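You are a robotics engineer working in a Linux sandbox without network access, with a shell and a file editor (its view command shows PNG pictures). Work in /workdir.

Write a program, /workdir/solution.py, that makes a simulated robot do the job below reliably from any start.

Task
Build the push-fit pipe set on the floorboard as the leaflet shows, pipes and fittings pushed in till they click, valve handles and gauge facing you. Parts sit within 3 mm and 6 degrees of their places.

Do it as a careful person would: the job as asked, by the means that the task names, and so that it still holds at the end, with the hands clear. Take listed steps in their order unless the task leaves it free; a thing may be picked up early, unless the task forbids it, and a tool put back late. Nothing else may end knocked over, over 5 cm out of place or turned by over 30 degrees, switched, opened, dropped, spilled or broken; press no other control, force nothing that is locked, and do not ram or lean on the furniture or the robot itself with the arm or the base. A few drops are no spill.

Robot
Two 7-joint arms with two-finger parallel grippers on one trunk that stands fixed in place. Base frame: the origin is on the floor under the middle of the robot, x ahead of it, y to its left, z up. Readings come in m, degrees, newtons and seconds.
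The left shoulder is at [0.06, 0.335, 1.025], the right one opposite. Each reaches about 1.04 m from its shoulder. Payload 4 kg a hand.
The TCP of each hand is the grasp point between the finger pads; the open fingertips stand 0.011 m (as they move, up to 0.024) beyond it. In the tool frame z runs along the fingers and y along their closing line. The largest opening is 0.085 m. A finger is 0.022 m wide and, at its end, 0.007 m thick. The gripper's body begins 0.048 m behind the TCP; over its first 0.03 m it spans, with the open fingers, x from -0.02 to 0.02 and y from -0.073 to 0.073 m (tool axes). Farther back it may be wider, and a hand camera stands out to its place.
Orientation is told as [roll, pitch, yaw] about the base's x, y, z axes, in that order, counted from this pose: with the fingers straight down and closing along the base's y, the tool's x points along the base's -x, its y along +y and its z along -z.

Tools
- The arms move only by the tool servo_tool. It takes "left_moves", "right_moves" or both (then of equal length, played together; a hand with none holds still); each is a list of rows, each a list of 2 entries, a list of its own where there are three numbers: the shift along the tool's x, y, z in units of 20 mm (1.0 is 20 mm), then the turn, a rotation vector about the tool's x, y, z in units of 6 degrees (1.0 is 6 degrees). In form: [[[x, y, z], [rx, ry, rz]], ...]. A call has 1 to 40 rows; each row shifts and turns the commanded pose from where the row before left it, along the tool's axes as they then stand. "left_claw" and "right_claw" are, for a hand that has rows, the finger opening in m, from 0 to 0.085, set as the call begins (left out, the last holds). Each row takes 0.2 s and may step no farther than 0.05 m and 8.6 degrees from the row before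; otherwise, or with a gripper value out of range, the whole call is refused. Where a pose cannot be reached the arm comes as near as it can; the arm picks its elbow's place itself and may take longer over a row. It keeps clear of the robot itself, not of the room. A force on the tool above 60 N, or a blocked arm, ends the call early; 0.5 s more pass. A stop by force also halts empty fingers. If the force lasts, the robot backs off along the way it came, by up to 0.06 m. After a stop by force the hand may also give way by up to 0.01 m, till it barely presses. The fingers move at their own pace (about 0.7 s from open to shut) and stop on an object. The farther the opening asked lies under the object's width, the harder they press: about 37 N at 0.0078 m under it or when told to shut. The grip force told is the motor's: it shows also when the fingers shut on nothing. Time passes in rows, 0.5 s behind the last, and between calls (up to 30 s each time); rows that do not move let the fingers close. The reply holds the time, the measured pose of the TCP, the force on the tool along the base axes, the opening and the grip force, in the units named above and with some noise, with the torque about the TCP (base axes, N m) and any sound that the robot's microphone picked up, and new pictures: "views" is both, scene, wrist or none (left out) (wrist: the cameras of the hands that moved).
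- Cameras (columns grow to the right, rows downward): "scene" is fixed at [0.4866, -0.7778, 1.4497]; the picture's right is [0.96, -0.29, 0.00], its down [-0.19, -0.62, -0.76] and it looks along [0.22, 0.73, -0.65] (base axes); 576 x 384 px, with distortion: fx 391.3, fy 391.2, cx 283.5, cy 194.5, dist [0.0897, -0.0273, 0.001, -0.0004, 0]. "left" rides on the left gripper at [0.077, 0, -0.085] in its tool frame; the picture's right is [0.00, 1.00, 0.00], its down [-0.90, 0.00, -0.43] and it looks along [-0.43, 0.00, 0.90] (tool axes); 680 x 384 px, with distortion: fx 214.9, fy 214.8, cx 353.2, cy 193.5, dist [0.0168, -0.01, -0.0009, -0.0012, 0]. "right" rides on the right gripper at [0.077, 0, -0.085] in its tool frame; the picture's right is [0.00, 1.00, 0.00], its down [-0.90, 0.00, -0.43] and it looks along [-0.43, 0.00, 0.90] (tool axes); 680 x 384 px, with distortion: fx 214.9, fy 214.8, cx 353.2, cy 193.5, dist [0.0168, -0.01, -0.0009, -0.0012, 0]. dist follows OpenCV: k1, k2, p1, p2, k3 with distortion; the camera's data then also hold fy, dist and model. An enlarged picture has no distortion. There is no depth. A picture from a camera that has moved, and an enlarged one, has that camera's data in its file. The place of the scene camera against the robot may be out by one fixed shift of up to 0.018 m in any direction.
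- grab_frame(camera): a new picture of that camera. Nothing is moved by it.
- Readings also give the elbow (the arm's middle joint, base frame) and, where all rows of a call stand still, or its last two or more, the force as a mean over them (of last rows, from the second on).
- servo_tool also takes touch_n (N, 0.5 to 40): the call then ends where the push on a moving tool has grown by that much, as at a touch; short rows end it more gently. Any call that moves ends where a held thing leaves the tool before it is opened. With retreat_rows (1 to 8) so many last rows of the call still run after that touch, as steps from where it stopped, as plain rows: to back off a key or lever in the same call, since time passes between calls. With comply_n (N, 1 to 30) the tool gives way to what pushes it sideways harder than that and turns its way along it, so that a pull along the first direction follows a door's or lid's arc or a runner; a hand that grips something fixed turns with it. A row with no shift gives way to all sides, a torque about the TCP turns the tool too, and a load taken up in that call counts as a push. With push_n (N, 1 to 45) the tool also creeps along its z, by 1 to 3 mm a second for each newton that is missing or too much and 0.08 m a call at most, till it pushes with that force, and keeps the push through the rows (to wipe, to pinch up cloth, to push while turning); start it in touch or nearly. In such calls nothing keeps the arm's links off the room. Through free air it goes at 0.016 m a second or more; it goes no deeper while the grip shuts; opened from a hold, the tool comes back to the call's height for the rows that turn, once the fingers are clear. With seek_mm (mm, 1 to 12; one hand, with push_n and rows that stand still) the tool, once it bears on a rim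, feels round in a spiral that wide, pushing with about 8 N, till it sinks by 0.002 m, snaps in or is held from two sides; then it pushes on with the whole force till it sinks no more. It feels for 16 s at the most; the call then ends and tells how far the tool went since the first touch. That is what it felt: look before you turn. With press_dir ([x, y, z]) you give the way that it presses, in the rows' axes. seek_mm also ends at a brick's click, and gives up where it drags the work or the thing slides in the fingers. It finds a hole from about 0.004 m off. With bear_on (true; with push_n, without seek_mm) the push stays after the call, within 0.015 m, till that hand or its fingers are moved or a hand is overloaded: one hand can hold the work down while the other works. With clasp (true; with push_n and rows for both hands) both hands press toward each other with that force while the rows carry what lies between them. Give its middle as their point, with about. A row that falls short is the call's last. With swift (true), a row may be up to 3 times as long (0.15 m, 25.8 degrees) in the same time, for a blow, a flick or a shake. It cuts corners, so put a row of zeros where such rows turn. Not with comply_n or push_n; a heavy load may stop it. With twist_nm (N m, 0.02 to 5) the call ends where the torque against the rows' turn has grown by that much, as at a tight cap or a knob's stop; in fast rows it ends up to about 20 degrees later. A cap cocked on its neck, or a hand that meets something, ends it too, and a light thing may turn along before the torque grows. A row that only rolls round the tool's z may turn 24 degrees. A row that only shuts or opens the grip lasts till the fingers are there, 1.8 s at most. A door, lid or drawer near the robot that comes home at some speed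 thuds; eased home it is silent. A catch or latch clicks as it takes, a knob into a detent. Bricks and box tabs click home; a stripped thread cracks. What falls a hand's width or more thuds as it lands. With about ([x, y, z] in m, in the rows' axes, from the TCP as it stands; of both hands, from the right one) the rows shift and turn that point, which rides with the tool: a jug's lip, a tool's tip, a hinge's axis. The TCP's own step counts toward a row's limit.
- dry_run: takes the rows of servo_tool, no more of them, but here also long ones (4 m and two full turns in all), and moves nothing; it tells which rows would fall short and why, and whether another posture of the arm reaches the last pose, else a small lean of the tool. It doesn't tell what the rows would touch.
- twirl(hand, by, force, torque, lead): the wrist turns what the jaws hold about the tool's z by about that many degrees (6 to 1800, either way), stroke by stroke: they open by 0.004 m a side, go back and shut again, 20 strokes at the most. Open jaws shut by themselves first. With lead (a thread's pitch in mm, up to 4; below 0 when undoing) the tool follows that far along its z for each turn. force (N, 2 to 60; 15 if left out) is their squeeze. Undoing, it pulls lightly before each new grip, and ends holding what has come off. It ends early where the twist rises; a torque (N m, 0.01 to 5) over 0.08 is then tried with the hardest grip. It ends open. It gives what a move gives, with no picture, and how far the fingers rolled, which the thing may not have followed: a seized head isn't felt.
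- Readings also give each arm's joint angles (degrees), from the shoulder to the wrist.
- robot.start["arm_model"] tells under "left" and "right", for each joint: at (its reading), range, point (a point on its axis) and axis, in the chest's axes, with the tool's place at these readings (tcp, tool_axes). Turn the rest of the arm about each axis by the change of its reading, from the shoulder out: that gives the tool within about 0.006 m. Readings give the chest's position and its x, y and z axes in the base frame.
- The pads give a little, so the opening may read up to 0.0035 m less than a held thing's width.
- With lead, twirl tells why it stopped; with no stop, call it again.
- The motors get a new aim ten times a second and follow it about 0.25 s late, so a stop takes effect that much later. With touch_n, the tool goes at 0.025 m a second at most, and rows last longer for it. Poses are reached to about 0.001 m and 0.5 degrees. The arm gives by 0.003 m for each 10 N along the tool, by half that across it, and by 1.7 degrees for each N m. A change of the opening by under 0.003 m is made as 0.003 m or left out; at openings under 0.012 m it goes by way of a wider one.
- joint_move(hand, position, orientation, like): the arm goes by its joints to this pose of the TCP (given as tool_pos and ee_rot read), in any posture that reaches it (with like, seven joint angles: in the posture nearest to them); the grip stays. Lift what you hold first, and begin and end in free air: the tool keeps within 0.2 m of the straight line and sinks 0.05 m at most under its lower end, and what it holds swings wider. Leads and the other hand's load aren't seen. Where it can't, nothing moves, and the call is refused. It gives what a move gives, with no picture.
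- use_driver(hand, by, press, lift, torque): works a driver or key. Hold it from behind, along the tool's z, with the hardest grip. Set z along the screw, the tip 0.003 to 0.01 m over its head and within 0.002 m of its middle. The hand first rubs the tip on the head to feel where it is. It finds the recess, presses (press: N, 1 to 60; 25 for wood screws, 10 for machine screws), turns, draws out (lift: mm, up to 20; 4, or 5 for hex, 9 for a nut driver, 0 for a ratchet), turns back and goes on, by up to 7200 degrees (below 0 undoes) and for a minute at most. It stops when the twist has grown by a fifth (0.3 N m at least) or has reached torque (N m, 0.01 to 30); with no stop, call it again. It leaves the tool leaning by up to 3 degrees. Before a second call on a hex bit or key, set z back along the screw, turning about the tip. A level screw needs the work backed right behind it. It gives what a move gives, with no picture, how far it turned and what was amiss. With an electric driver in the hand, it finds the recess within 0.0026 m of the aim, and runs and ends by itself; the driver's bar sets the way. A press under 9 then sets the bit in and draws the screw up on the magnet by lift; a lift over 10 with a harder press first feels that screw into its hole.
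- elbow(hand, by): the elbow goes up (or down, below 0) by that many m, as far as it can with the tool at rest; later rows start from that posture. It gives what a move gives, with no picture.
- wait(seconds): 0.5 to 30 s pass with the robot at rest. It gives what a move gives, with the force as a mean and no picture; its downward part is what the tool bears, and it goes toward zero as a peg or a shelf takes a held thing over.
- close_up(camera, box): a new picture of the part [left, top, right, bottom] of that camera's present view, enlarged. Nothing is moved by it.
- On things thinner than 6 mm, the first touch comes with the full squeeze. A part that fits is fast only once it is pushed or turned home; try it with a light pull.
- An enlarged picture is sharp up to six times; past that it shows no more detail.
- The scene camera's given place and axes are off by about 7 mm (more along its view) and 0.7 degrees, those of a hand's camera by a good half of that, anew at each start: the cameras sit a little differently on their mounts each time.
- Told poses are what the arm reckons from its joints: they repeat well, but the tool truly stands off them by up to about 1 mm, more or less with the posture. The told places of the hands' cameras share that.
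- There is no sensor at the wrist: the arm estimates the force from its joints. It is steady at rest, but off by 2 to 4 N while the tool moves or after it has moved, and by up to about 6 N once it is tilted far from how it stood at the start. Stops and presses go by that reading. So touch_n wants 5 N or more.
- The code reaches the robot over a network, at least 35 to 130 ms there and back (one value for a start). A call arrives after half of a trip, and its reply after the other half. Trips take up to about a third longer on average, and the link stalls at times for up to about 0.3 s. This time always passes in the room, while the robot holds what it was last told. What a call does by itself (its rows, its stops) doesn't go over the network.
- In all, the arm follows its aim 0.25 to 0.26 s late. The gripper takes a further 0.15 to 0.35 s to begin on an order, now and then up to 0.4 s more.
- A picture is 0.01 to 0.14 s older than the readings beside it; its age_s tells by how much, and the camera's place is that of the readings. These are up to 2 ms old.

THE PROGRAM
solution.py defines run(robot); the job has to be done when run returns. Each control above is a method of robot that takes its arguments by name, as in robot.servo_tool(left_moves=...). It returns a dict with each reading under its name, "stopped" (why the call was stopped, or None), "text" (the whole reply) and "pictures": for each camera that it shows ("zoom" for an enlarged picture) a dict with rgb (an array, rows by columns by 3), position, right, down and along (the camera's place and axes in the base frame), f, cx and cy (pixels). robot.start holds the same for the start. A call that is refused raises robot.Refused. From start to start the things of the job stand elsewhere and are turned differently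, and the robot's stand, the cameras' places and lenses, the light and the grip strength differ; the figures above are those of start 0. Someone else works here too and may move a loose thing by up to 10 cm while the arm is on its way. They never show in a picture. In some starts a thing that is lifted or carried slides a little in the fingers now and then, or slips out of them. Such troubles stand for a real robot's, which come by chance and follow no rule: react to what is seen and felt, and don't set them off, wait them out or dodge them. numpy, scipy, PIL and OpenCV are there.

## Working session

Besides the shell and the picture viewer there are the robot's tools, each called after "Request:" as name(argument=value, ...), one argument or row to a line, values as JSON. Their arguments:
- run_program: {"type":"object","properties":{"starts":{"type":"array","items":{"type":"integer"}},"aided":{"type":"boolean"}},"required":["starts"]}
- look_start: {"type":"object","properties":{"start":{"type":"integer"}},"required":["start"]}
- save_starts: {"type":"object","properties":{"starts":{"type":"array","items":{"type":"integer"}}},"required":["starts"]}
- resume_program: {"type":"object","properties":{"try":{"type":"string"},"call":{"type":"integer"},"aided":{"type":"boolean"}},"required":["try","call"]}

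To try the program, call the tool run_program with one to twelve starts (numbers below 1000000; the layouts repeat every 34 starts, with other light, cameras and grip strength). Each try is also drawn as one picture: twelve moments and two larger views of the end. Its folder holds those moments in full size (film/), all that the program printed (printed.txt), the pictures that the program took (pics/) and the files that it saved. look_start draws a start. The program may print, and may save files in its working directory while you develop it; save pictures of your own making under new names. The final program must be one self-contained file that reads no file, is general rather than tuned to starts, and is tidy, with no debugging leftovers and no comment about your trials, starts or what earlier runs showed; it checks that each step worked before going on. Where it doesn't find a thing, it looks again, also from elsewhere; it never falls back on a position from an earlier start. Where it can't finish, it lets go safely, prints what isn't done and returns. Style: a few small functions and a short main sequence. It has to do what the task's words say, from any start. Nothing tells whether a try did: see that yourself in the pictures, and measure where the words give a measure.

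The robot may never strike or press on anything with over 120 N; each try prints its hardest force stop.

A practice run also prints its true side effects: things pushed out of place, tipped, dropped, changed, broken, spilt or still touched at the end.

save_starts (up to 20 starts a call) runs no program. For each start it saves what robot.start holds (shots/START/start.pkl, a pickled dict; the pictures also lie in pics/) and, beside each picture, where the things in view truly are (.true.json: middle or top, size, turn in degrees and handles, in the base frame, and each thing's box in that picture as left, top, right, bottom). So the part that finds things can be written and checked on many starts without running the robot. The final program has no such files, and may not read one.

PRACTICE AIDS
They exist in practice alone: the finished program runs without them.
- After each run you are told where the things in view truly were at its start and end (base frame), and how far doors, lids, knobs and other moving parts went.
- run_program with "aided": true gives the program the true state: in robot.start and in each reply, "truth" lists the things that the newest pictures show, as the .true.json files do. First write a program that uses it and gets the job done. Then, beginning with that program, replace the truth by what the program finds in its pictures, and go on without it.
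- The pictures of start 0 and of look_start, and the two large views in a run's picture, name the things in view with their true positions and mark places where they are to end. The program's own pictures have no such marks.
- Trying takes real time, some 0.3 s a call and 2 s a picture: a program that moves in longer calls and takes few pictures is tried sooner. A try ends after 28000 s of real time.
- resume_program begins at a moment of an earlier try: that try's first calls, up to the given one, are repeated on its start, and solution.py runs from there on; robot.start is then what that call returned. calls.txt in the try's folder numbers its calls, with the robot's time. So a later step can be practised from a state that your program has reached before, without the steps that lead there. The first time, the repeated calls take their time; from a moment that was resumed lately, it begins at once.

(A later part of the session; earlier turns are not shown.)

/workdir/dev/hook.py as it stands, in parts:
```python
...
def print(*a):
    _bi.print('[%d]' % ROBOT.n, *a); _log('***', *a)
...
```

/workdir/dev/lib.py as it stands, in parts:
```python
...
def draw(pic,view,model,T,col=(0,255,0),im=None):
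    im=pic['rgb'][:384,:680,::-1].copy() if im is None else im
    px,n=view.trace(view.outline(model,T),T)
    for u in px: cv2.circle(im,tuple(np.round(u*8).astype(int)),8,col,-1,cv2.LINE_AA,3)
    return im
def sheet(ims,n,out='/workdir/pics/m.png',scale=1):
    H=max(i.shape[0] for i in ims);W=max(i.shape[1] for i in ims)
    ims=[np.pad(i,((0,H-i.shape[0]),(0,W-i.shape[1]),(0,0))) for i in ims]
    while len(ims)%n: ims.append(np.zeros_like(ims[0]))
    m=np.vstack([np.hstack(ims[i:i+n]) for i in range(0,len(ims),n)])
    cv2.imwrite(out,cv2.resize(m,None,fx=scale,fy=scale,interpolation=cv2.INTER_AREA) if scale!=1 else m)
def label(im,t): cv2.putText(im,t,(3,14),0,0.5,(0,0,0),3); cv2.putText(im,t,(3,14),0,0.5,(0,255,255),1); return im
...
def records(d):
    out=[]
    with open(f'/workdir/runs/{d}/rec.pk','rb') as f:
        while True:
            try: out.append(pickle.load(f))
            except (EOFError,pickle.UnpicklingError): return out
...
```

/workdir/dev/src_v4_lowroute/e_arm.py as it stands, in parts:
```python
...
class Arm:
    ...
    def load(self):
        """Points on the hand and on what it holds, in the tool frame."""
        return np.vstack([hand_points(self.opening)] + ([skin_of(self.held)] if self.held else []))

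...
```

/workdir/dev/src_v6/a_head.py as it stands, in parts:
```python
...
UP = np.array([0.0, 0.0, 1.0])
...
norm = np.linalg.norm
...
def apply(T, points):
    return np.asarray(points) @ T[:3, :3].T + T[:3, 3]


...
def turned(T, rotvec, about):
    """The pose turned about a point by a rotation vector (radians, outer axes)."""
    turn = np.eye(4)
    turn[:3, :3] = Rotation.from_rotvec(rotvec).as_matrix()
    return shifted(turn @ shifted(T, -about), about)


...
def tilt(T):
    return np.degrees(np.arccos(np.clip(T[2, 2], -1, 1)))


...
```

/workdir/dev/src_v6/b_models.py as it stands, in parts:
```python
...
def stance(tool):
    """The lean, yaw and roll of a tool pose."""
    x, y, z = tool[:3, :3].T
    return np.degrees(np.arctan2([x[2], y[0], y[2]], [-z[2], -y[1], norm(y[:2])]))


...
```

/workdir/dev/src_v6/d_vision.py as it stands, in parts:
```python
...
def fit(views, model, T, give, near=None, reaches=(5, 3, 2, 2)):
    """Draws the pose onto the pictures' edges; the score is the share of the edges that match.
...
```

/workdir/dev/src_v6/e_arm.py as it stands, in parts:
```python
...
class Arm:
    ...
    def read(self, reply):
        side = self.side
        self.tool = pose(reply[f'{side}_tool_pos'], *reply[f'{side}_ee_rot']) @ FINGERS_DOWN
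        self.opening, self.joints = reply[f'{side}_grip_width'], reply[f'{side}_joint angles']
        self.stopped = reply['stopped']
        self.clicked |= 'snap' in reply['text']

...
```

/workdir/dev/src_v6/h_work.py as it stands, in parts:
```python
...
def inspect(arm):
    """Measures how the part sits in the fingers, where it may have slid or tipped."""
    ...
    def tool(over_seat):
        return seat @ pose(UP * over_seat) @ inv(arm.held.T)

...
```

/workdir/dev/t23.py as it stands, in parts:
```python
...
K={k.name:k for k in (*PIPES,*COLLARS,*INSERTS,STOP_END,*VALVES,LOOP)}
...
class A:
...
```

View /workdir/pics/m.png

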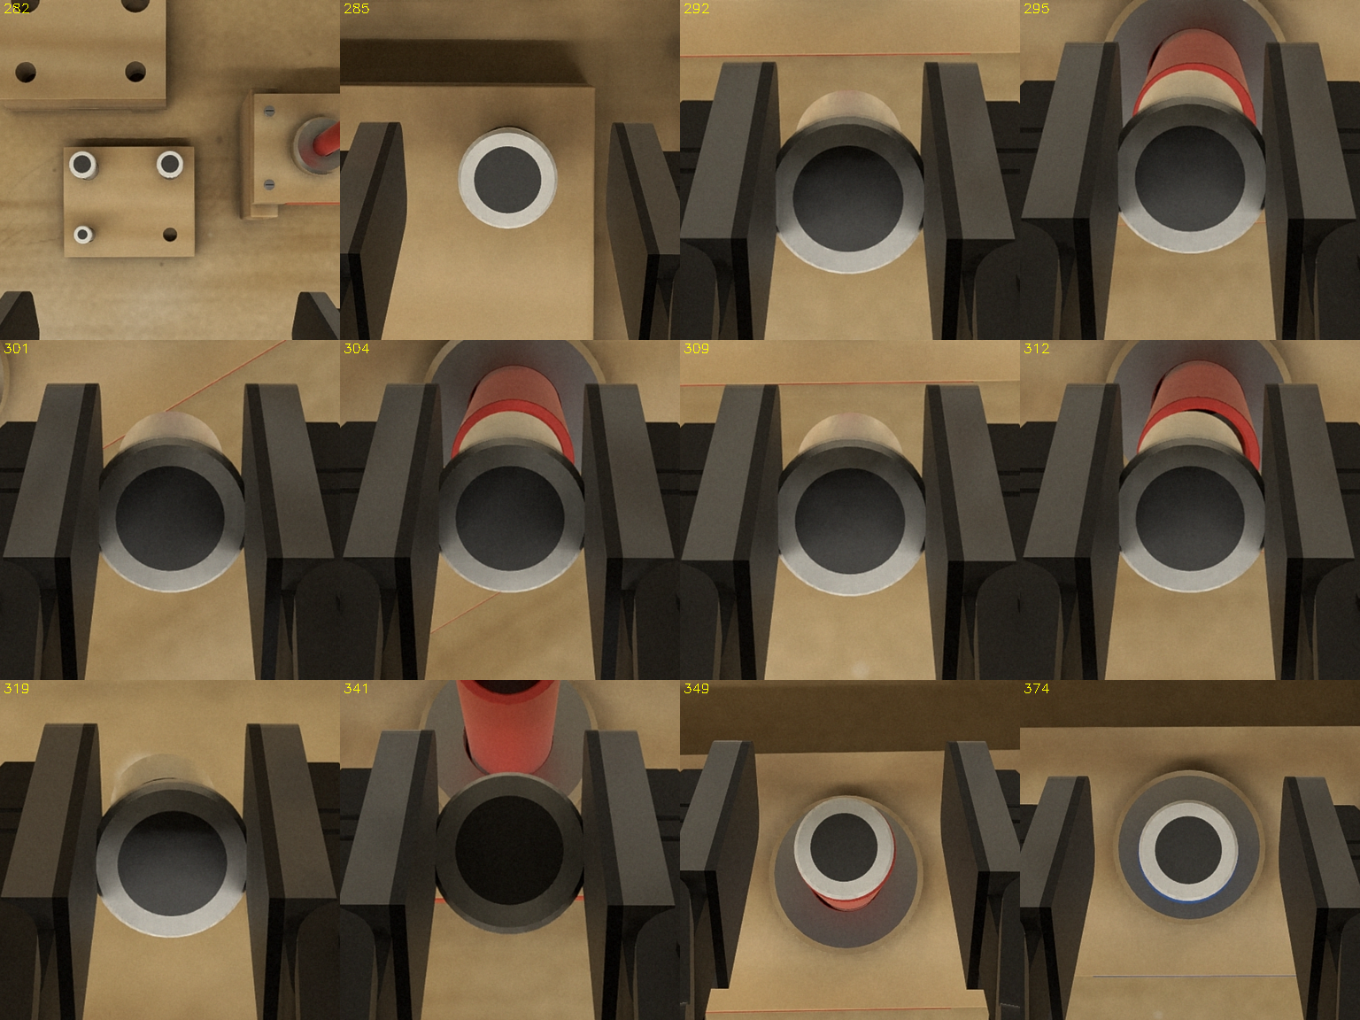

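```bash
cd /workdir && export OMP_NUM_THREADS=1 OPENBLAS_NUM_THREADS=1 && python - <<'E'
import numpy as np,glob,json,collections
C=collections.Counter()
for d in sorted(glob.glob('runs/04[123]_*')):
    fs=sorted(glob.glob(f'{d}/pics/*_zoom.json'),key=lambda f:int(f.split('/')[-1].split('_')[0])); out=[]
    for f in fs:
        j=json.load(open(f)); p=j['position']
        if 0.9<p[2]<0.96 and 0.6<p[0]<0.75 and min(abs(p[1]-0.197),abs(p[1]-0.267))<0.012 and j['f']>700:
            out.append(int(round((25+np.degrees(np.arcsin(j['along'][0])))/5)*5))
    print(d[5:],out,end=' | '); C.update(out)
print(C)
E
cat dev/resume.py; sed -n 1,60p dev/hook.py; sed -n '258,285p' runs/043_start5013/calls.txt | tr '\n' '|'
```

```text
041_start20 [25, 25, 35, 45] | 041_start21 [25, 25, 35, 45] | 041_start22 [25, 25, 35, 45] | 041_start23 [25, 25, 35, 45] | 041_start24 [25, 25, 35, 45] | 041_start25 [25, 25, 35, 45] | 042_start26 [25, 25, 35, 45] | 042_start27 [25, 25, 35, 45] | 042_start28 [25, 25, 35, 45] | 042_start29 [25, 25, 35, 45] | 042_start30 [25, 25, 35, 45] | 042_start31 [25, 25, 35, 45] | 042_start32 [25, 25, 35, 45] | 042_start33 [25, 25, 35, 45] | 043_start5001 [25, 25, 35, 45] | 043_start5004 [25, 25, 35, 45] | 043_start5007 [25, 25, 35, 45] | 043_start5010 [25, 25, 35, 45] | 043_start5013 [25, 25, 35, 45] | 043_start5016 [25, 25, 35, 45] | 043_start5019 [25, 25, 35, 45] | 043_start5022 [25, 25, 35, 45] | 043_start5025 [25, 25, 35, 45] | 043_start5028 [25, 25, 35, 45] | Counter({25: 48, 35: 24, 45: 24})


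# resume: the first BUILT steps are taken as done, and steps up to LAST are built
def _run(robot):
    robot.start['pictures'] = {s: robot.grab_frame(camera=s)['pictures'][s] for s in ('left', 'right')}
    arms, steps = [Arm(robot, side) for side in ('left', 'right')], leaflet()
    for arm in arms:
        arm.rise(max(0.002, 1.02 - arm.tool[2, 3]))
    for arm in arms:
        arm.wake()
    tour = Bench.tour
    def first(s, offset):
        s.built = [Thing(st.kind, s.board @ st.seat, 1) for st in steps[:BUILT]]
        Bench.tour = tour
        return tour(s, offset)
    Bench.tour = first
    bench = Bench(arms, steps)
    bench.racks = [Block(*b) for b in (((624,179,740),(716,286,756)),((757,207,740),(853,334,768)),((806,-392,740),(843,-268,760)))]
    for arm in arms:
        arm.screens = [(bench.board, BOARD.solids[1].core)] + [(np.eye(4), rack.core) for rack in bench.racks]
    if 'PARTED' in globals(): arms[0].parted = np.array(PARTED)
    bench.upset.add(steps[BUILT].kind)
    for step in steps[BUILT:LAST + 1]:
        build(bench, step)
    withdraw(bench)


# ================================================================ development hook
import pickle as _pk, time as _tm, sys as _sys, builtins as _bi
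np.set_printoptions(precision=3, suppress=True, linewidth=170)
class _Rec:
    def __init__(s, robot):
        s._r, s.start, s.Refused, s.n, s.last = robot, robot.start, robot.Refused, 0, robot.start
        s.f = open('rec.pk', 'wb'); s.put('start', {}, robot.start)
    def put(s, name, k, r):
        r = dict(r)
        r['pictures'] = {c: {**p, 'rgb': cv2.imencode('.png', p['rgb'])[1]} for c, p in r.get('pictures', {}).items()}
        _pk.dump((name, k, r), s.f); s.f.flush()
    def __getattr__(s, name):
        def call(**k):
            r = getattr(s._r, name)(**k); s.n += 1; s.put(name, k, r); s.last = r
            return r
        return call
_LOG = None
def _log(*a):
    _bi.print('%4d' % ROBOT.n, *a, file=_LOG, flush=True)
def print(*a):
    _bi.print('[%d]' % ROBOT.n, *a); _log('***', *a)
def _d(A, B, pivot=(0, 0, 0)):
    D = inv(A) @ B
    return 'd%s r%s' % (np.round((apply(D, pivot) - pivot) * 1000, 1), np.round(np.degrees(Rotation.from_matrix(D[:3, :3]).as_rotvec()), 1))
_FITS = []
def _st(T): return 'l%.0f y%.0f r%.0f' % tuple(stance(T))
def _tr(kind, p):
    names = {'thin collar': 'thin pipe collar', 'wide collar': 'wide pipe collar', 'thin insert': 'thin pipe insert', 'wide insert': 'wide pipe insert', 'stop end': 'push-fit stop end',
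             'red valve': 'red service valve', 'blue valve': 'blue service valve', 'gauge loop': 'copper test loop'}
    c = [t for t in ROBOT.last.get('truth') or [] if t['name'] == names.get(kind.name, kind.name)]
    if not c: return ''
    t = min(c, key=lambda t: norm(np.array(t['centre']) - p))
    return 'TRUE off %s tilt %.0f yaw %.0f' % (np.round((p - t['centre']) * 1000), t.get('tilt', 0), t['yaw'])
def _wrap():
    g = globals()
    def wrap(owner, name, text):
        f = owner[name] if isinstance(owner, dict) else getattr(owner, name)
        def w(*a, **k):
            t0 = _tm.process_time(); r = f(*a, **k); t = text(r, *a, **k); dt = _tm.process_time() - t0
            if t: _log(t + (' (%.0fs)' % dt if dt > 3 else ''))
            return r
        owner.__setitem__(name, w) if isinstance(owner, dict) else setattr(owner, name, w)
    def keep(who, view, model, T0, m):
        if 'KEEP' in g: _FITS.append((ROBOT.n, who, ROBOT.last, view, model, T0, m))
        return '   %-8s %.2f %s' % (who, m.score, _d(T0, m.T, model.pivot))
    def who(): return _sys._getframe(3).f_code.co_name
    def who2():
        f = _sys._getframe(3)
        while f.f_code.co_name in ('measure', 'w'): f = f.f_back
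        return f.f_code.co_name
    wrap(g, 'locate', lambda r, view, model, guesses, *a: keep('aim', view, model, guesses[0], r) if who() == 'aim' else '')
    wrap(g, 'wiggle', lambda r, views, model, m, give, near: keep(who2(), views[0], model, near, r))
    wrap(g, 'examine', lambda r, views, kind, p: keep('examine', views[1], kind.model, r.T, Match(r.score, r.T))[:16] + ' %s seed %s at %s tilt %.0f %s' % (
        kind.name, np.round(p * 1000), np.round(middle_of(r) * 1000), tilt(r.T), _tr(kind, middle_of(r))))
    F = lambda arm: 'F%s' % np.array(ROBOT.last[arm.side + '_ft_force'])
    Z = lambda arm: 'foot%s' % np.round(arm.part[:3, 3] * 1000, 1) if arm.held else ''
    wrap(Arm, 'feel', lambda r, arm, goal, **k: '   feel short %.1f %s %s %s' % (r * 1000, 'touch' if arm.stopped else '', F(arm), Z(arm)))
    wrap(Arm, 'press', lambda r, arm, *f, **k: '   press clicks %d %s %s %s' % (arm.clicked, F(arm), Z(arm), arm.stopped or ''))
258 437.0 s servo_tool|259 437.1 s close_up|260 439.8 s servo_tool|261 441.3 s servo_tool|262 442.7 s servo_tool|263 444.7 s servo_tool|264 444.8 s close_up|265 446.1 s close_up|266 447.8 s servo_tool|267 447.9 s close_up|268 450.4 s servo_tool|269 452.0 s servo_tool|270 453.2 s servo_tool|271 455.2 s servo_tool|272 455.3 s close_up|273 456.6 s close_up|274 458.1 s servo_tool|275 458.1 s close_up|276 460.8 s servo_tool|277 462.2 s servo_tool|278 463.5 s servo_tool|279 466.7 s servo_tool|280 468.5 s servo_tool|281 468.6 s close_up|282 471.0 s servo_tool|283 472.4 s servo_tool|284 474.0 s servo_tool|285 475.4 s servo_tool|
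```

```bash
cd /workdir && cp solution.py dev/final_v6.py && cat src/*.py dev/hook.py > solution.py
```

```text
(no output)
```

Request:
run_program(
  starts=[5013],
  aided=true,
)

```text
start 5013: the program ran to its end; ended at 786 s after 460 calls; force stops 0; side effects: none; picture: runs/044_start5013/film.png
truly, at the start (base frame, m): thin pipe collar middle [0.696, 0.327, 0.745], turned -60.0 degrees; thin pipe insert middle [0.642, 0.267, 0.762], turned -90.0 degrees; wide pipe collar middle [0.66, -0.219, 0.745], turned -57.0 degrees; wide pipe insert middle [0.698, 0.197, 0.762], turned -90.0 degrees; wide pipe collar middle [0.571, 0.32, 0.745], turned -116.0 degrees; wide pipe insert middle [0.698, 0.267, 0.762], turned -90.0 degrees; thin pipe collar middle [0.596, -0.304, 0.745], turned -79.0 degrees; thin pipe insert middle [0.642, 0.197, 0.762], turned -90.0 degrees; thin red pipe middle [0.775, 0.225, 0.79], turned -90.0 degrees; push-fit stop end middle [0.617, -0.411, 0.755], turned -123.0 degrees; wide red pipe middle [0.835, 0.315, 0.802], turned -90.0 degrees; red service valve middle [0.7, -0.365, 0.776], turned -87.0 degrees; wide blue pipe middle [0.835, 0.225, 0.802], turned -90.0 degrees; blue service valve middle [0.79, -0.2, 0.776], turned -60.0 degrees; thin blue pipe middle [0.775, 0.315, 0.79], turned -90.0 degrees; push-fit stop end middle [0.676, -0.463, 0.755], turned -109.0 degrees
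truly, at the end (base frame, m): thin pipe collar middle [0.705, 0.087, 0.803], turned -136.0 degrees; wide pipe collar middle [0.705, 0.013, 0.803], turned -116.0 degrees; wide pipe collar middle [0.705, -0.073, 0.803], turned -117.0 degrees; thin pipe collar middle [0.705, -0.148, 0.803], turned -63.0 degrees; thin pipe insert middle [0.705, 0.088, 0.84], turned -92.0 degrees; thin red pipe middle [0.705, 0.088, 0.808], turned -90.0 degrees; push-fit stop end middle [0.705, 0.088, 0.85], turned -124.0 degrees; wide red pipe middle [0.705, 0.013, 0.82], turned -104.0 degrees; red service valve middle [0.698, 0.013, 0.891], turned -91.0 degrees; wide blue pipe middle [0.705, -0.073, 0.82], turned -105.0 degrees; blue service valve middle [0.698, -0.073, 0.891], turned -88.0 degrees; thin blue pipe middle [0.705, -0.148, 0.808], turned -90.0 degrees; push-fit stop end middle [0.705, -0.148, 0.85], turned -109.0 degrees; copper test loop middle [0.705, -0.031, 0.961], turned -91.0 degrees
[249] the left hand did not get the wide insert in
[257] the left hand did not get the wide insert in
[265] the left hand did not get the wide insert in
[460] the pipe set is built
[460] cpu 158 s
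```

```bash
cd /workdir && cp dev/final_v6.py solution.py && awk '$1>=215 && $1<=325' runs/044_start5013/log.txt | cut -c1-190
```

```text
 216    pick     0.89 d[-1.   0.   0.3] r[-0.  0. -0.]
 218    feel short 0.4  F[1.1 0.3 0.5] 
 219    fingers 14.5
 223    follow   0.57 d[-0.3 -0.  -0.4] r[-0.3 -0.2 -0. ]
 223    follow   0.32 d[ 1.4 -0.1 -2.8] r[-0.1  1.3  0. ]
 223    follow   0.57 d[-0.3 -0.  -0.4] r[-0.3 -0.2 -0. ]
 223    follow   0.46 d[-2.8 -0.  -0. ] r[-0.   0.1  0. ]
 224    aim      0.87 d[-0.7  0.4 -0. ] r[-0. -0.  0.]
 226    follow   0.57 d[-0.  -0.  -0.1] r[-0.2 -0.   0. ]
 226    follow   0.38 d[ 1.1 -0.2 -4.3] r[-0.1  1.   0. ]
 226    follow   0.57 d[-0.  -0.  -0.1] r[-0.2 -0.   0. ]
 226    follow   0.45 d[-2.5  0.1  0.1] r[0.  0.1 0. ]
 228    feel short 0.5  F[ 1.7 -2.   0.2] foot[706.   87.8 833.6]
 229    fingers 27.5
 231    settle   0.96 d[ 0.2 -0.5  0.4] r[ 0.  0. -0.]
 234 wide insert at [700. 197. 762.] score 1.00 tilt 0: left direct cost 0.7 l25 y0 r-0
 237    pick     0.94 d[-0.9  0.3  0.7] r[ 0.  0. -0.]
 239    feel short 0.5  F[-0.7 -0.8  0.1] 
 240    fingers 21.2
 244    follow   0.68 d[-1.4 -0.   0.3] r[ 0.1  0.5 -0. ]
 244    follow   0.57 d[-1.1 -0.  -8.2] r[ 0.1 -0.5  0. ]
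 244    follow   0.68 d[-1.4 -0.   0.3] r[ 0.1  0.5 -0. ]
 244    follow   0.62 d[-3.6  0.   2.4] r[ 0.  -0.1  0. ]
 245    aim      0.91 d[ 0.1 -0.2  0. ] r[-0. -0. -0.]
 247    follow   0.68 d[-0.  0.  0.] r[0.  0.4 0. ]
 247    follow   0.57 d[ 0.2  0.  -8.4] r[ 0.  -0.9  0. ]
 247    follow   0.68 d[-0.  0.  0.] r[0.  0.4 0. ]
 247    follow   0.62 d[-2.1  0.1  2. ] r[0. 0. 0.]
 249    feel short 17.8 touch F[ 0.5 -0.3  2.5] foot[706.9  12.1 875.7]
 249 *** the left hand did not get the wide insert in
 252    follow   0.69 d[-0.1  0.  -0.1] r[0.1 0.4 0. ]
 252    follow   0.62 d[ 0.2 -0.  -9. ] r[ 0.1 -0.2  0. ]
 252    follow   0.69 d[-0.1  0.  -0.1] r[0.1 0.4 0. ]
 252    follow   0.61 d[-2.   0.1  2.1] r[-0.  -0.5  0. ]
 253    aim      0.89 d[ 0.1 -0.   0.1] r[-0. -0.  0.]
 255    follow   0.73 d[-0.1 -0.  -0.2] r[ 0.1  0.7 -0. ]
 255    follow   0.62 d[ 0.1  0.  -8.9] r[ 0.1 -0.4  0. ]
 255    follow   0.73 d[-0.1 -0.  -0.2] r[ 0.1  0.7 -0. ]
 255    follow   0.63 d[-2.   0.1  1.7] r[ 0.1  0.4 -0. ]
 257    feel short 17.4 touch F[-1.  -0.2  3.6] foot[705.7  12.3 875.4]
 257 *** the left hand did not get the wide insert in
 260    follow   0.72 d[-0. -0. -0.] r[0.1 0.1 0. ]
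 260    follow   0.68 d[ 0.1 -0.  -9.1] r[ 0.1  0.  -0. ]
 260    follow   0.72 d[-0. -0. -0.] r[0.1 0.1 0. ]
 260    follow   0.67 d[-1.9  0.1  1.6] r[-0.   0.4  0. ]
 261    aim      0.92 d[ 0.2 -0.3 -0. ] r[-0. -0. -0.]
 263    follow   0.73 d[-0.  0. -0.] r[ 0.1  0.2 -0. ]
 263    follow   0.67 d[ 0.1 -0.  -9.1] r[0.1 0.  0. ]
 263    follow   0.73 d[-0.  0. -0.] r[ 0.1  0.2 -0. ]
 263    follow   0.66 d[-1.9  0.1  1.7] r[ 0.   0.2 -0. ]
 265    feel short 17.4 touch F[-0.5  0.   2.5] foot[705.9  11.9 875.3]
 265 *** the left hand did not get the wide insert in
 265    set down at [690. 390. 741.] tilt 0 l27 y0 r0
 269    follow   0.71 d[-0.  0.  0.] r[ 0.   0.1 -0. ]
 269    follow   0.65 d[ 0.1  0.  -9. ] r[ 0.1 -0.2 -0. ]
 269    follow   0.71 d[-0.  0.  0.] r[ 0.   0.1 -0. ]
 269    follow   0.60 d[-1.9  0.1  2.1] r[-0.   0.3 -0. ]
 271    feel short 2.8 touch F[-2.8  1.1  4.4] foot[690.1 389.2 740.2]
 272    fingers 34.8
 281    examine  0.91 wide insert seed [696. 390. 760.] at [694. 390. 755.] tilt 1 TRUE off [2. 1. 1.] tilt 0 yaw -68
 281 wide insert at [694. 390. 755.] score 0.91 tilt 1: left direct cost 1.7 l46 y-5 r-0
 283    pick     0.98 d[-1.1  0.   0.2] r[ 0. -0.  0.]
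 285    feel short 0.6  F[-1.5  0.3  2. ] 
 286    fingers 21.2
 290    follow   0.80 d[ 0.1  0.  -0.3] r[-0.  -0.5  0. ]
 290    follow   0.73 d[ 0.1  0.  -9.5] r[-0.  -0.4 -0. ]
 290    follow   0.80 d[ 0.1  0.  -0.3] r[-0.  -0.5  0. ]
 290    follow   0.62 d[1.4 0.1 1.4] r[-0.  -0.3  0. ]
 291    aim      0.91 d[ 0.2 -0.5  0. ] r[-0. -0.  0.]
 293    follow   0.81 d[-0.1  0.   0.2] r[-0.  -0.3 -0. ]
 295    feel short 0.3  F[1.3 2.  1.3] foot[705.9  12.1 857.7]
 296    fingers 34.5
 298    settle   0.98 d[-0.   0.4  0.2] r[ 0. -0.  0.]
 304    examine  0.94 wide insert seed [700. 267. 762.] at [700. 267. 762.] tilt 1 TRUE off [2. 0. 0.] tilt 0 yaw -90
 304 wide insert at [700. 267. 762.] score 0.94 tilt 1: left direct cost 0.8 l34 y1 r0
 306    pick     0.97 d[-1.1  0.5  0.6] r[0. 0. 0.]
 308    feel short 0.2  F[-1.3 -1.2  1.2] 
 309    fingers 21.2
 313    follow   0.86 d[-0.1 -0.   0.1] r[ 0.   0.2 -0. ]
 314    aim      0.89 d[ 1.  -0.2  0. ] r[-0. -0.  0.]
 316    follow   0.83 d[0.  0.  0.1] r[ 0.   0.1 -0. ]
 318    feel short 0.7  F[ 1.7 -2.4  5.1] foot[705.7 -74.  858.5]
 319    fingers 34.8
 321    settle   1.00 d[-0.3 -0.2  0.1] r[0. 0. 0.]
 323 thin insert at [644. 267. 762.] score 0.99 tilt 0: left direct cost 1.2 l45 y0 r-0
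 325    pick     0.92 d[-1.1 -0.   0.2] r[ 0. -0. -0.]
```

```bash
cd /workdir && export OMP_NUM_THREADS=1 OPENBLAS_NUM_THREADS=1 && cat dev/mk_insp.py | head -40; python - <<'E'
exec(open('/workdir/dev/lib.py').read())
R=records('044_start5013')
for n in list(range(236,266))+list(range(289,297)):
    name,k,r=R[n]
    t=[t for t in r.get('truth') or [] if t['name']=='wide pipe insert']
    p=np.array(R[n][2].get('left_tool_pos',[0,0,0]))
    if name=='close_up':
        p=np.array(R[n-1][2].get('left_tool_pos',R[n-2][2].get('left_tool_pos')))
    t=min(t,key=lambda t:norm(np.array(t['centre'])-p)) if t else None
    pp=[t for t in r.get('truth') or [] if t['name']=='wide red pipe']
    print(n,name[:5],np.round(p*1000,1),r.get('left_ee_rot'),t and (np.round(np.array(t['centre'])*1000,1),t.get('tilt')),pp and pp[0]['centre'])
E
```

```text
"""collects the looks at held parts and at mouths from recorded runs: mk_insp.py out.pk runs..."""
exec(open('/workdir/dev/replay.py').read())
from multiprocessing import Pool
NAMES={'thin collar': 'thin pipe collar', 'wide collar': 'wide pipe collar', 'thin insert': 'thin pipe insert', 'wide insert': 'wide pipe insert', 'stop end': 'push-fit stop end','red valve': 'red service valve', 'blue valve': 'blue service valve', 'gauge loop': 'copper test loop'}
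_plain=_run
exec(open('/workdir/dev/drop2.py').read()); _drop=_run
def one(d):
    global inspect, aim
    cv2.setNumThreads(1); out=[]; i0,a0=inspect,aim
    def vw():
        v=_FITS[-1][3]; return (dict(rgb=cv2.imencode('.png',v.rgb)[1],f=v.f,cx=v.centre[0],cy=v.centre[1]),v.camera,v.screens,v.wood)
    def ins(arm):
        kind,T=arm.held.kind,arm.part; n=ROBOT.n
        try: i0(arm)
        finally:
            if ROBOT.n>n:
                c=[t for t in ROBOT.last.get('truth') or [] if t['name']==NAMES.get(kind.name,kind.name)]
                t=min(c,key=lambda t:norm(t['centre']-T[:3,3])) if c else None
                out.append(dict(who='inspect',d=d,n=ROBOT.n,name=kind.name,view=vw(),T=T,tool=arm.tool,res=_FITS[-1][6][1],score=_FITS[-1][6][0],truth=t)); _FITS.clear()
    def am(bench,arm,step,seat):
        n=ROBOT.n
        try: return a0(bench,arm,step,seat)
        finally:
            if ROBOT.n>n: out.append(dict(who='aim',d=d,n=ROBOT.n,step=len(bench.built),view=vw(),T=bench.board,tool=arm.tool,res=_FITS[-1][6][1],score=_FITS[-1][6][0]))
    inspect,aim=ins,am
    try: replay(d,log=open('/dev/null','w'),main=_drop if 'forced drops' in open(f'/workdir/runs/{d}/solution.py').read() else _plain)
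    except Exception as e: _bi.print(d,repr(e))
    return out
if __name__=='__main__':
    with Pool(2,maxtasksperchild=1) as p: R=p.map(one,sys.argv[2:],1)
    E=[e for r in R for e in r]; pickle.dump(E,open(sys.argv[1],'wb')); _bi.print(len(E))
236 servo [695.9 196.7 818.3] [0.0, 25.0, 179.9] (array([698., 197., 762.]), 0) [0.705, 0.013, 0.82]
237 close [695.9 196.7 818.3] None (array([698., 197., 762.]), 0) [0.705, 0.013, 0.82]
238 servo [695.9 196.7 818.2] [0.0, 25.0, -179.6] (array([698., 197., 762.]), 0) [0.705, 0.013, 0.82]
239 servo [696.1 197.2 794.4] [0.0, 24.9, 179.9] (array([698., 197., 762.]), 0) [0.705, 0.013, 0.82]
240 servo [696.1 197.1 794.9] [0.0, 24.9, 179.9] (array([698., 197., 762.]), 1) [0.705, 0.013, 0.82]
241 servo [696.2 196.8 812.6] [0.0, 24.9, 179.9] (array([698., 197., 780.]), 1) [0.705, 0.013, 0.82]
242 servo [696.2 197.9 940.4] [0.0, 24.9, 179.9] (array([698., 198., 908.]), 1) [0.705, 0.013, 0.82]
243 servo [657.8  12.8 942.7] [0.1, 24.9, 179.4] (array([659.,  14., 911.]), 3) [0.705, 0.013, 0.82]
244 close [657.8  12.8 942.7] None (array([659.,  14., 911.]), 3) [0.705, 0.013, 0.82]
245 close [657.8  12.8 942.7] None (array([659.,  14., 911.]), 3) [0.705, 0.013, 0.82]
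246 servo [703.6  12.2 937.6] [0.1, 25.7, 178.9] (array([706.,  13., 906.]), 4) [0.705, 0.013, 0.82]
247 close [703.6  12.2 937.6] None (array([706.,  13., 906.]), 4) [0.705, 0.013, 0.82]
248 servo [704.5  12.4 926.5] [0.1, 25.7, 179.4] (array([707.,  13., 895.]), 4) [0.705, 0.013, 0.82]
249 servo [705.2  12.2 921.6] [0.2, 25.9, 179.5] (array([707.,  13., 890.]), 4) [0.705, 0.013, 0.82]
250 servo [704.5  12.8 939.7] [0.2, 25.4, 179.4] (array([706.,  13., 908.]), 3) [0.705, 0.013, 0.82]
251 servo [665.5  35.6 943. ] [-0.1, 25.8, 149.4] (array([667.,  35., 911.]), 4) [0.705, 0.013, 0.82]
252 close [665.5  35.6 943. ] None (array([667.,  35., 911.]), 4) [0.705, 0.013, 0.82]
253 close [665.5  35.6 943. ] None (array([667.,  35., 911.]), 4) [0.705, 0.013, 0.82]
254 servo [704.3  13.8 937.2] [0.2, 26.5, 149.1] (array([706.,  13., 905.]), 4) [0.705, 0.013, 0.82]
255 close [704.3  13.8 937.2] None (array([706.,  13., 905.]), 4) [0.705, 0.013, 0.82]
256 servo [704.4  14.  926. ] [0.4, 26.9, 149.7] (array([707.,  12., 894.]), 5) [0.705, 0.013, 0.82]
257 servo [704.   13.4 921.5] [0.2, 27.0, 149.2] (array([706.,  12., 890.]), 5) [0.705, 0.013, 0.82]
258 servo [703.9  13.7 940.3] [0.2, 27.0, 149.2] (array([706.,  12., 908.]), 5) [0.705, 0.013, 0.82]
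259 servo [665.  -10.9 942.4] [0.1, 27.0, -150.6] (array([667.,  -8., 911.]), 5) [0.705, 0.013, 0.82]
260 close [665.  -10.9 942.4] None (array([667.,  -8., 911.]), 5) [0.705, 0.013, 0.82]
261 close [665.  -10.9 942.4] None (array([667.,  -8., 911.]), 5) [0.705, 0.013, 0.82]
262 servo [704.   11.8 937.2] [0.1, 27.0, -150.6] (array([706.,  14., 906.]), 5) [0.705, 0.013, 0.82]
263 close [704.   11.8 937.2] None (array([706.,  14., 906.]), 5) [0.705, 0.013, 0.82]
264 servo [704.1  11.2 926.4] [0.7, 27.0, -150.9] (array([706.,  13., 895.]), 5) [0.705, 0.013, 0.82]
265 servo [704.   11.3 921.5] [0.8, 27.1, -150.5] (array([706.,  13., 890.]), 5) [0.705, 0.013, 0.82]
289 servo [656.8  -0.4 940.4] [0.3, 44.7, -165.6] (array([663.,   2., 910.]), 1) [0.705, 0.013, 0.82]
290 close [656.8  -0.4 940.4] None (array([663.,   2., 910.]), 1) [0.705, 0.013, 0.82]
291 close [656.8  -0.4 940.4] None (array([663.,   2., 911.]), 1) [0.705, 0.013, 0.82]
292 servo [698.9  11.  935.2] [0.1, 44.4, -165.8] (array([705.,  13., 905.]), 1) [0.705, 0.013, 0.82]
293 close [698.9  11.  935.2] None (array([705.,  13., 905.]), 1) [0.705, 0.013, 0.82]
294 servo [698.9  10.1 924.9] [0.3, 43.8, -165.7] (array([705.,  12., 895.]), 2) [0.705, 0.013, 0.82]
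295 servo [699.1  10.5 901.6] [0.3, 43.9, -165.7] (array([705.,  12., 871.]), 2) [0.705, 0.013, 0.82]
296 servo [699.1  10.4 901.5] [-0.4, 43.7, -166.2] (array([705.,  13., 864.]), 0) [0.705, 0.013, 0.82]
```

```bash
cd /workdir && export OMP_NUM_THREADS=1 OPENBLAS_NUM_THREADS=1 && time python dev/mk_insp.py dev/insp044.pk 044_start5013 && cat > dev/t31.py <<'E'
exec(open('/workdir/dev/t23.py').read().split("def one")[0])
ims=[]
for e in E:
    k=K[e['name']]; a=A(e,e['T']); inspect(a); T=a.tool@a.held.T; v=a.v
    give=(3,0.3,2,0.5,0.05,0.05); row=[]
    for deg in range(-8,9):
        G=turned(T,e['tool'][:3,1]*np.radians(deg),apply(T,UP*0.027)); m=fit([v],k.model,G,give); row.append('%d:%.2f'%(deg,m.score))
    print(e['n'],e['name'],'lean %.0f'%stance(e['tool'])[0],'tilt %.1f true %s'%(tilt(T),e['truth']['tilt']),' '.join(row))
    ims.append(label(cv2.resize(draw({'rgb':v.rgb},v,k.model,T)[:,148:532].copy(),None,fx=1.2,fy=1.2),'%d %.2f'%(e['n'],a.held.score)))
sheet(ims[:6],3)
E
python dev/t31.py dev/insp044.pk "wide insert"
```

```text
63
244 wide insert lean 25 tilt 0.5 true 3 -8:0.62 -7:0.65 -6:0.69 -5:0.72 -4:0.74 -3:0.74 -2:0.74 -1:0.71 0:0.68 1:0.65 2:0.71 3:0.70 4:0.68 5:0.61 6:0.57 7:0.55 8:0.51
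247 wide insert lean 26 tilt 0.1 true 4 -8:0.59 -7:0.62 -6:0.64 -5:0.67 -4:0.69 -3:0.71 -2:0.71 -1:0.73 0:0.67 1:0.64 2:0.70 3:0.69 4:0.70 5:0.66 6:0.61 7:0.57 8:0.54
252 wide insert lean 26 tilt 0.5 true 4 -8:0.58 -7:0.62 -6:0.64 -5:0.68 -4:0.71 -3:0.72 -2:0.71 -1:0.73 0:0.69 1:0.65 2:0.72 3:0.74 4:0.72 5:0.67 6:0.61 7:0.56 8:0.55
255 wide insert lean 27 tilt 0.4 true 4 -8:0.56 -7:0.59 -6:0.62 -5:0.65 -4:0.69 -3:0.72 -2:0.72 -1:0.70 0:0.72 1:0.67 2:0.69 3:0.72 4:0.72 5:0.75 6:0.65 7:0.62 8:0.56
260 wide insert lean 27 tilt 0.2 true 5 -8:0.59 -7:0.60 -6:0.63 -5:0.66 -4:0.69 -3:0.71 -2:0.73 -1:0.71 0:0.72 1:0.69 2:0.71 3:0.73 4:0.72 5:0.72 6:0.67 7:0.60 8:0.57
263 wide insert lean 27 tilt 0.3 true 5 -8:0.58 -7:0.58 -6:0.60 -5:0.64 -4:0.67 -3:0.69 -2:0.71 -1:0.70 0:0.73 1:0.68 2:0.64 3:0.71 4:0.72 5:0.72 6:0.69 7:0.63 8:0.62
269 wide insert lean 27 tilt 0.2 true 5 -8:0.56 -7:0.56 -6:0.60 -5:0.62 -4:0.65 -3:0.68 -2:0.70 -1:0.69 0:0.71 1:0.67 2:0.65 3:0.64 4:0.67 5:0.65 6:0.63 7:0.57 8:0.55
290 wide insert lean 45 tilt 0.5 true 1 -8:0.55 -7:0.59 -6:0.62 -5:0.65 -4:0.67 -3:0.70 -2:0.71 -1:0.74 0:0.80 1:0.80 2:0.80 3:0.79 4:0.80 5:0.79 6:0.75 7:0.71 8:0.68
293 wide insert lean 44 tilt 0.4 true 1 -8:0.62 -7:0.60 -6:0.63 -5:0.68 -4:0.71 -3:0.69 -2:0.73 -1:0.76 0:0.81 1:0.81 2:0.81 3:0.81 4:0.80 5:0.76 6:0.71 7:0.69 8:0.67
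313 wide insert lean 35 tilt 0.1 true 1 -8:0.66 -7:0.69 -6:0.73 -5:0.77 -4:0.81 -3:0.85 -2:0.86 -1:0.86 0:0.86 1:0.85 2:0.83 3:0.79 4:0.74 5:0.70 6:0.68 7:0.66 8:0.60
316 wide insert lean 35 tilt 0.4 true 1 -8:0.62 -7:0.65 -6:0.68 -5:0.72 -4:0.76 -3:0.80 -2:0.82 -1:0.83 0:0.83 1:0.82 2:0.80 3:0.77 4:0.72 5:0.68 6:0.65 7:0.63 8:0.58
real	2m26.565s
user	2m26.053s
sys	0m0.487s
```

View /workdir/pics/m.png

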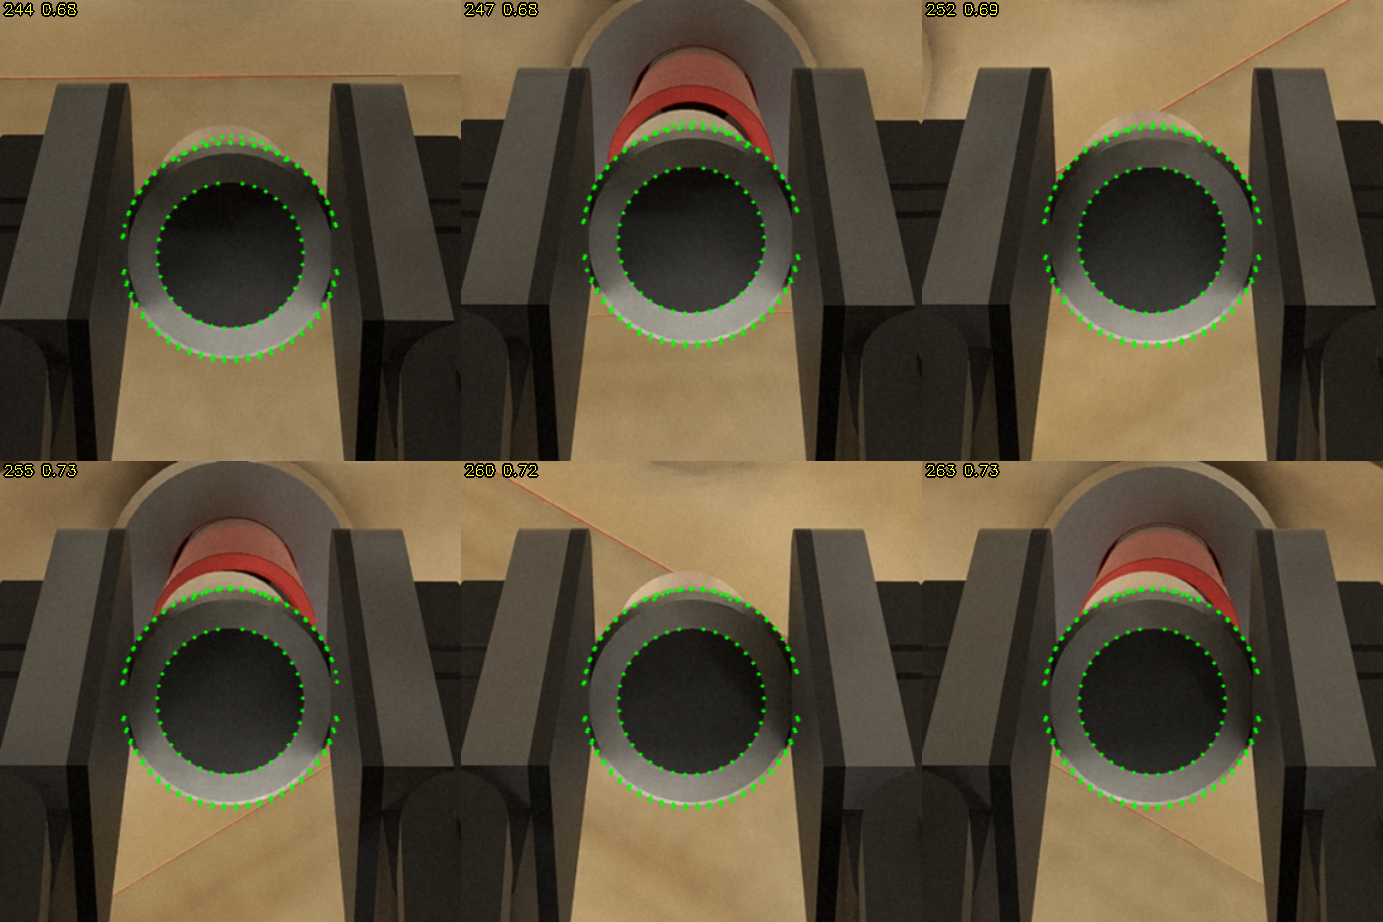

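```bash
cd /workdir && md5sum solution.py runs/041_start20/solution.py runs/043_start5001/solution.py && cat src/*.py | md5sum
```

```text
9c170991445e2d4ba8c9e8253db8b3bd  solution.py
9c170991445e2d4ba8c9e8253db8b3bd  runs/041_start20/solution.py
9c170991445e2d4ba8c9e8253db8b3bd  runs/043_start5001/solution.py
9c170991445e2d4ba8c9e8253db8b3bd  -
```

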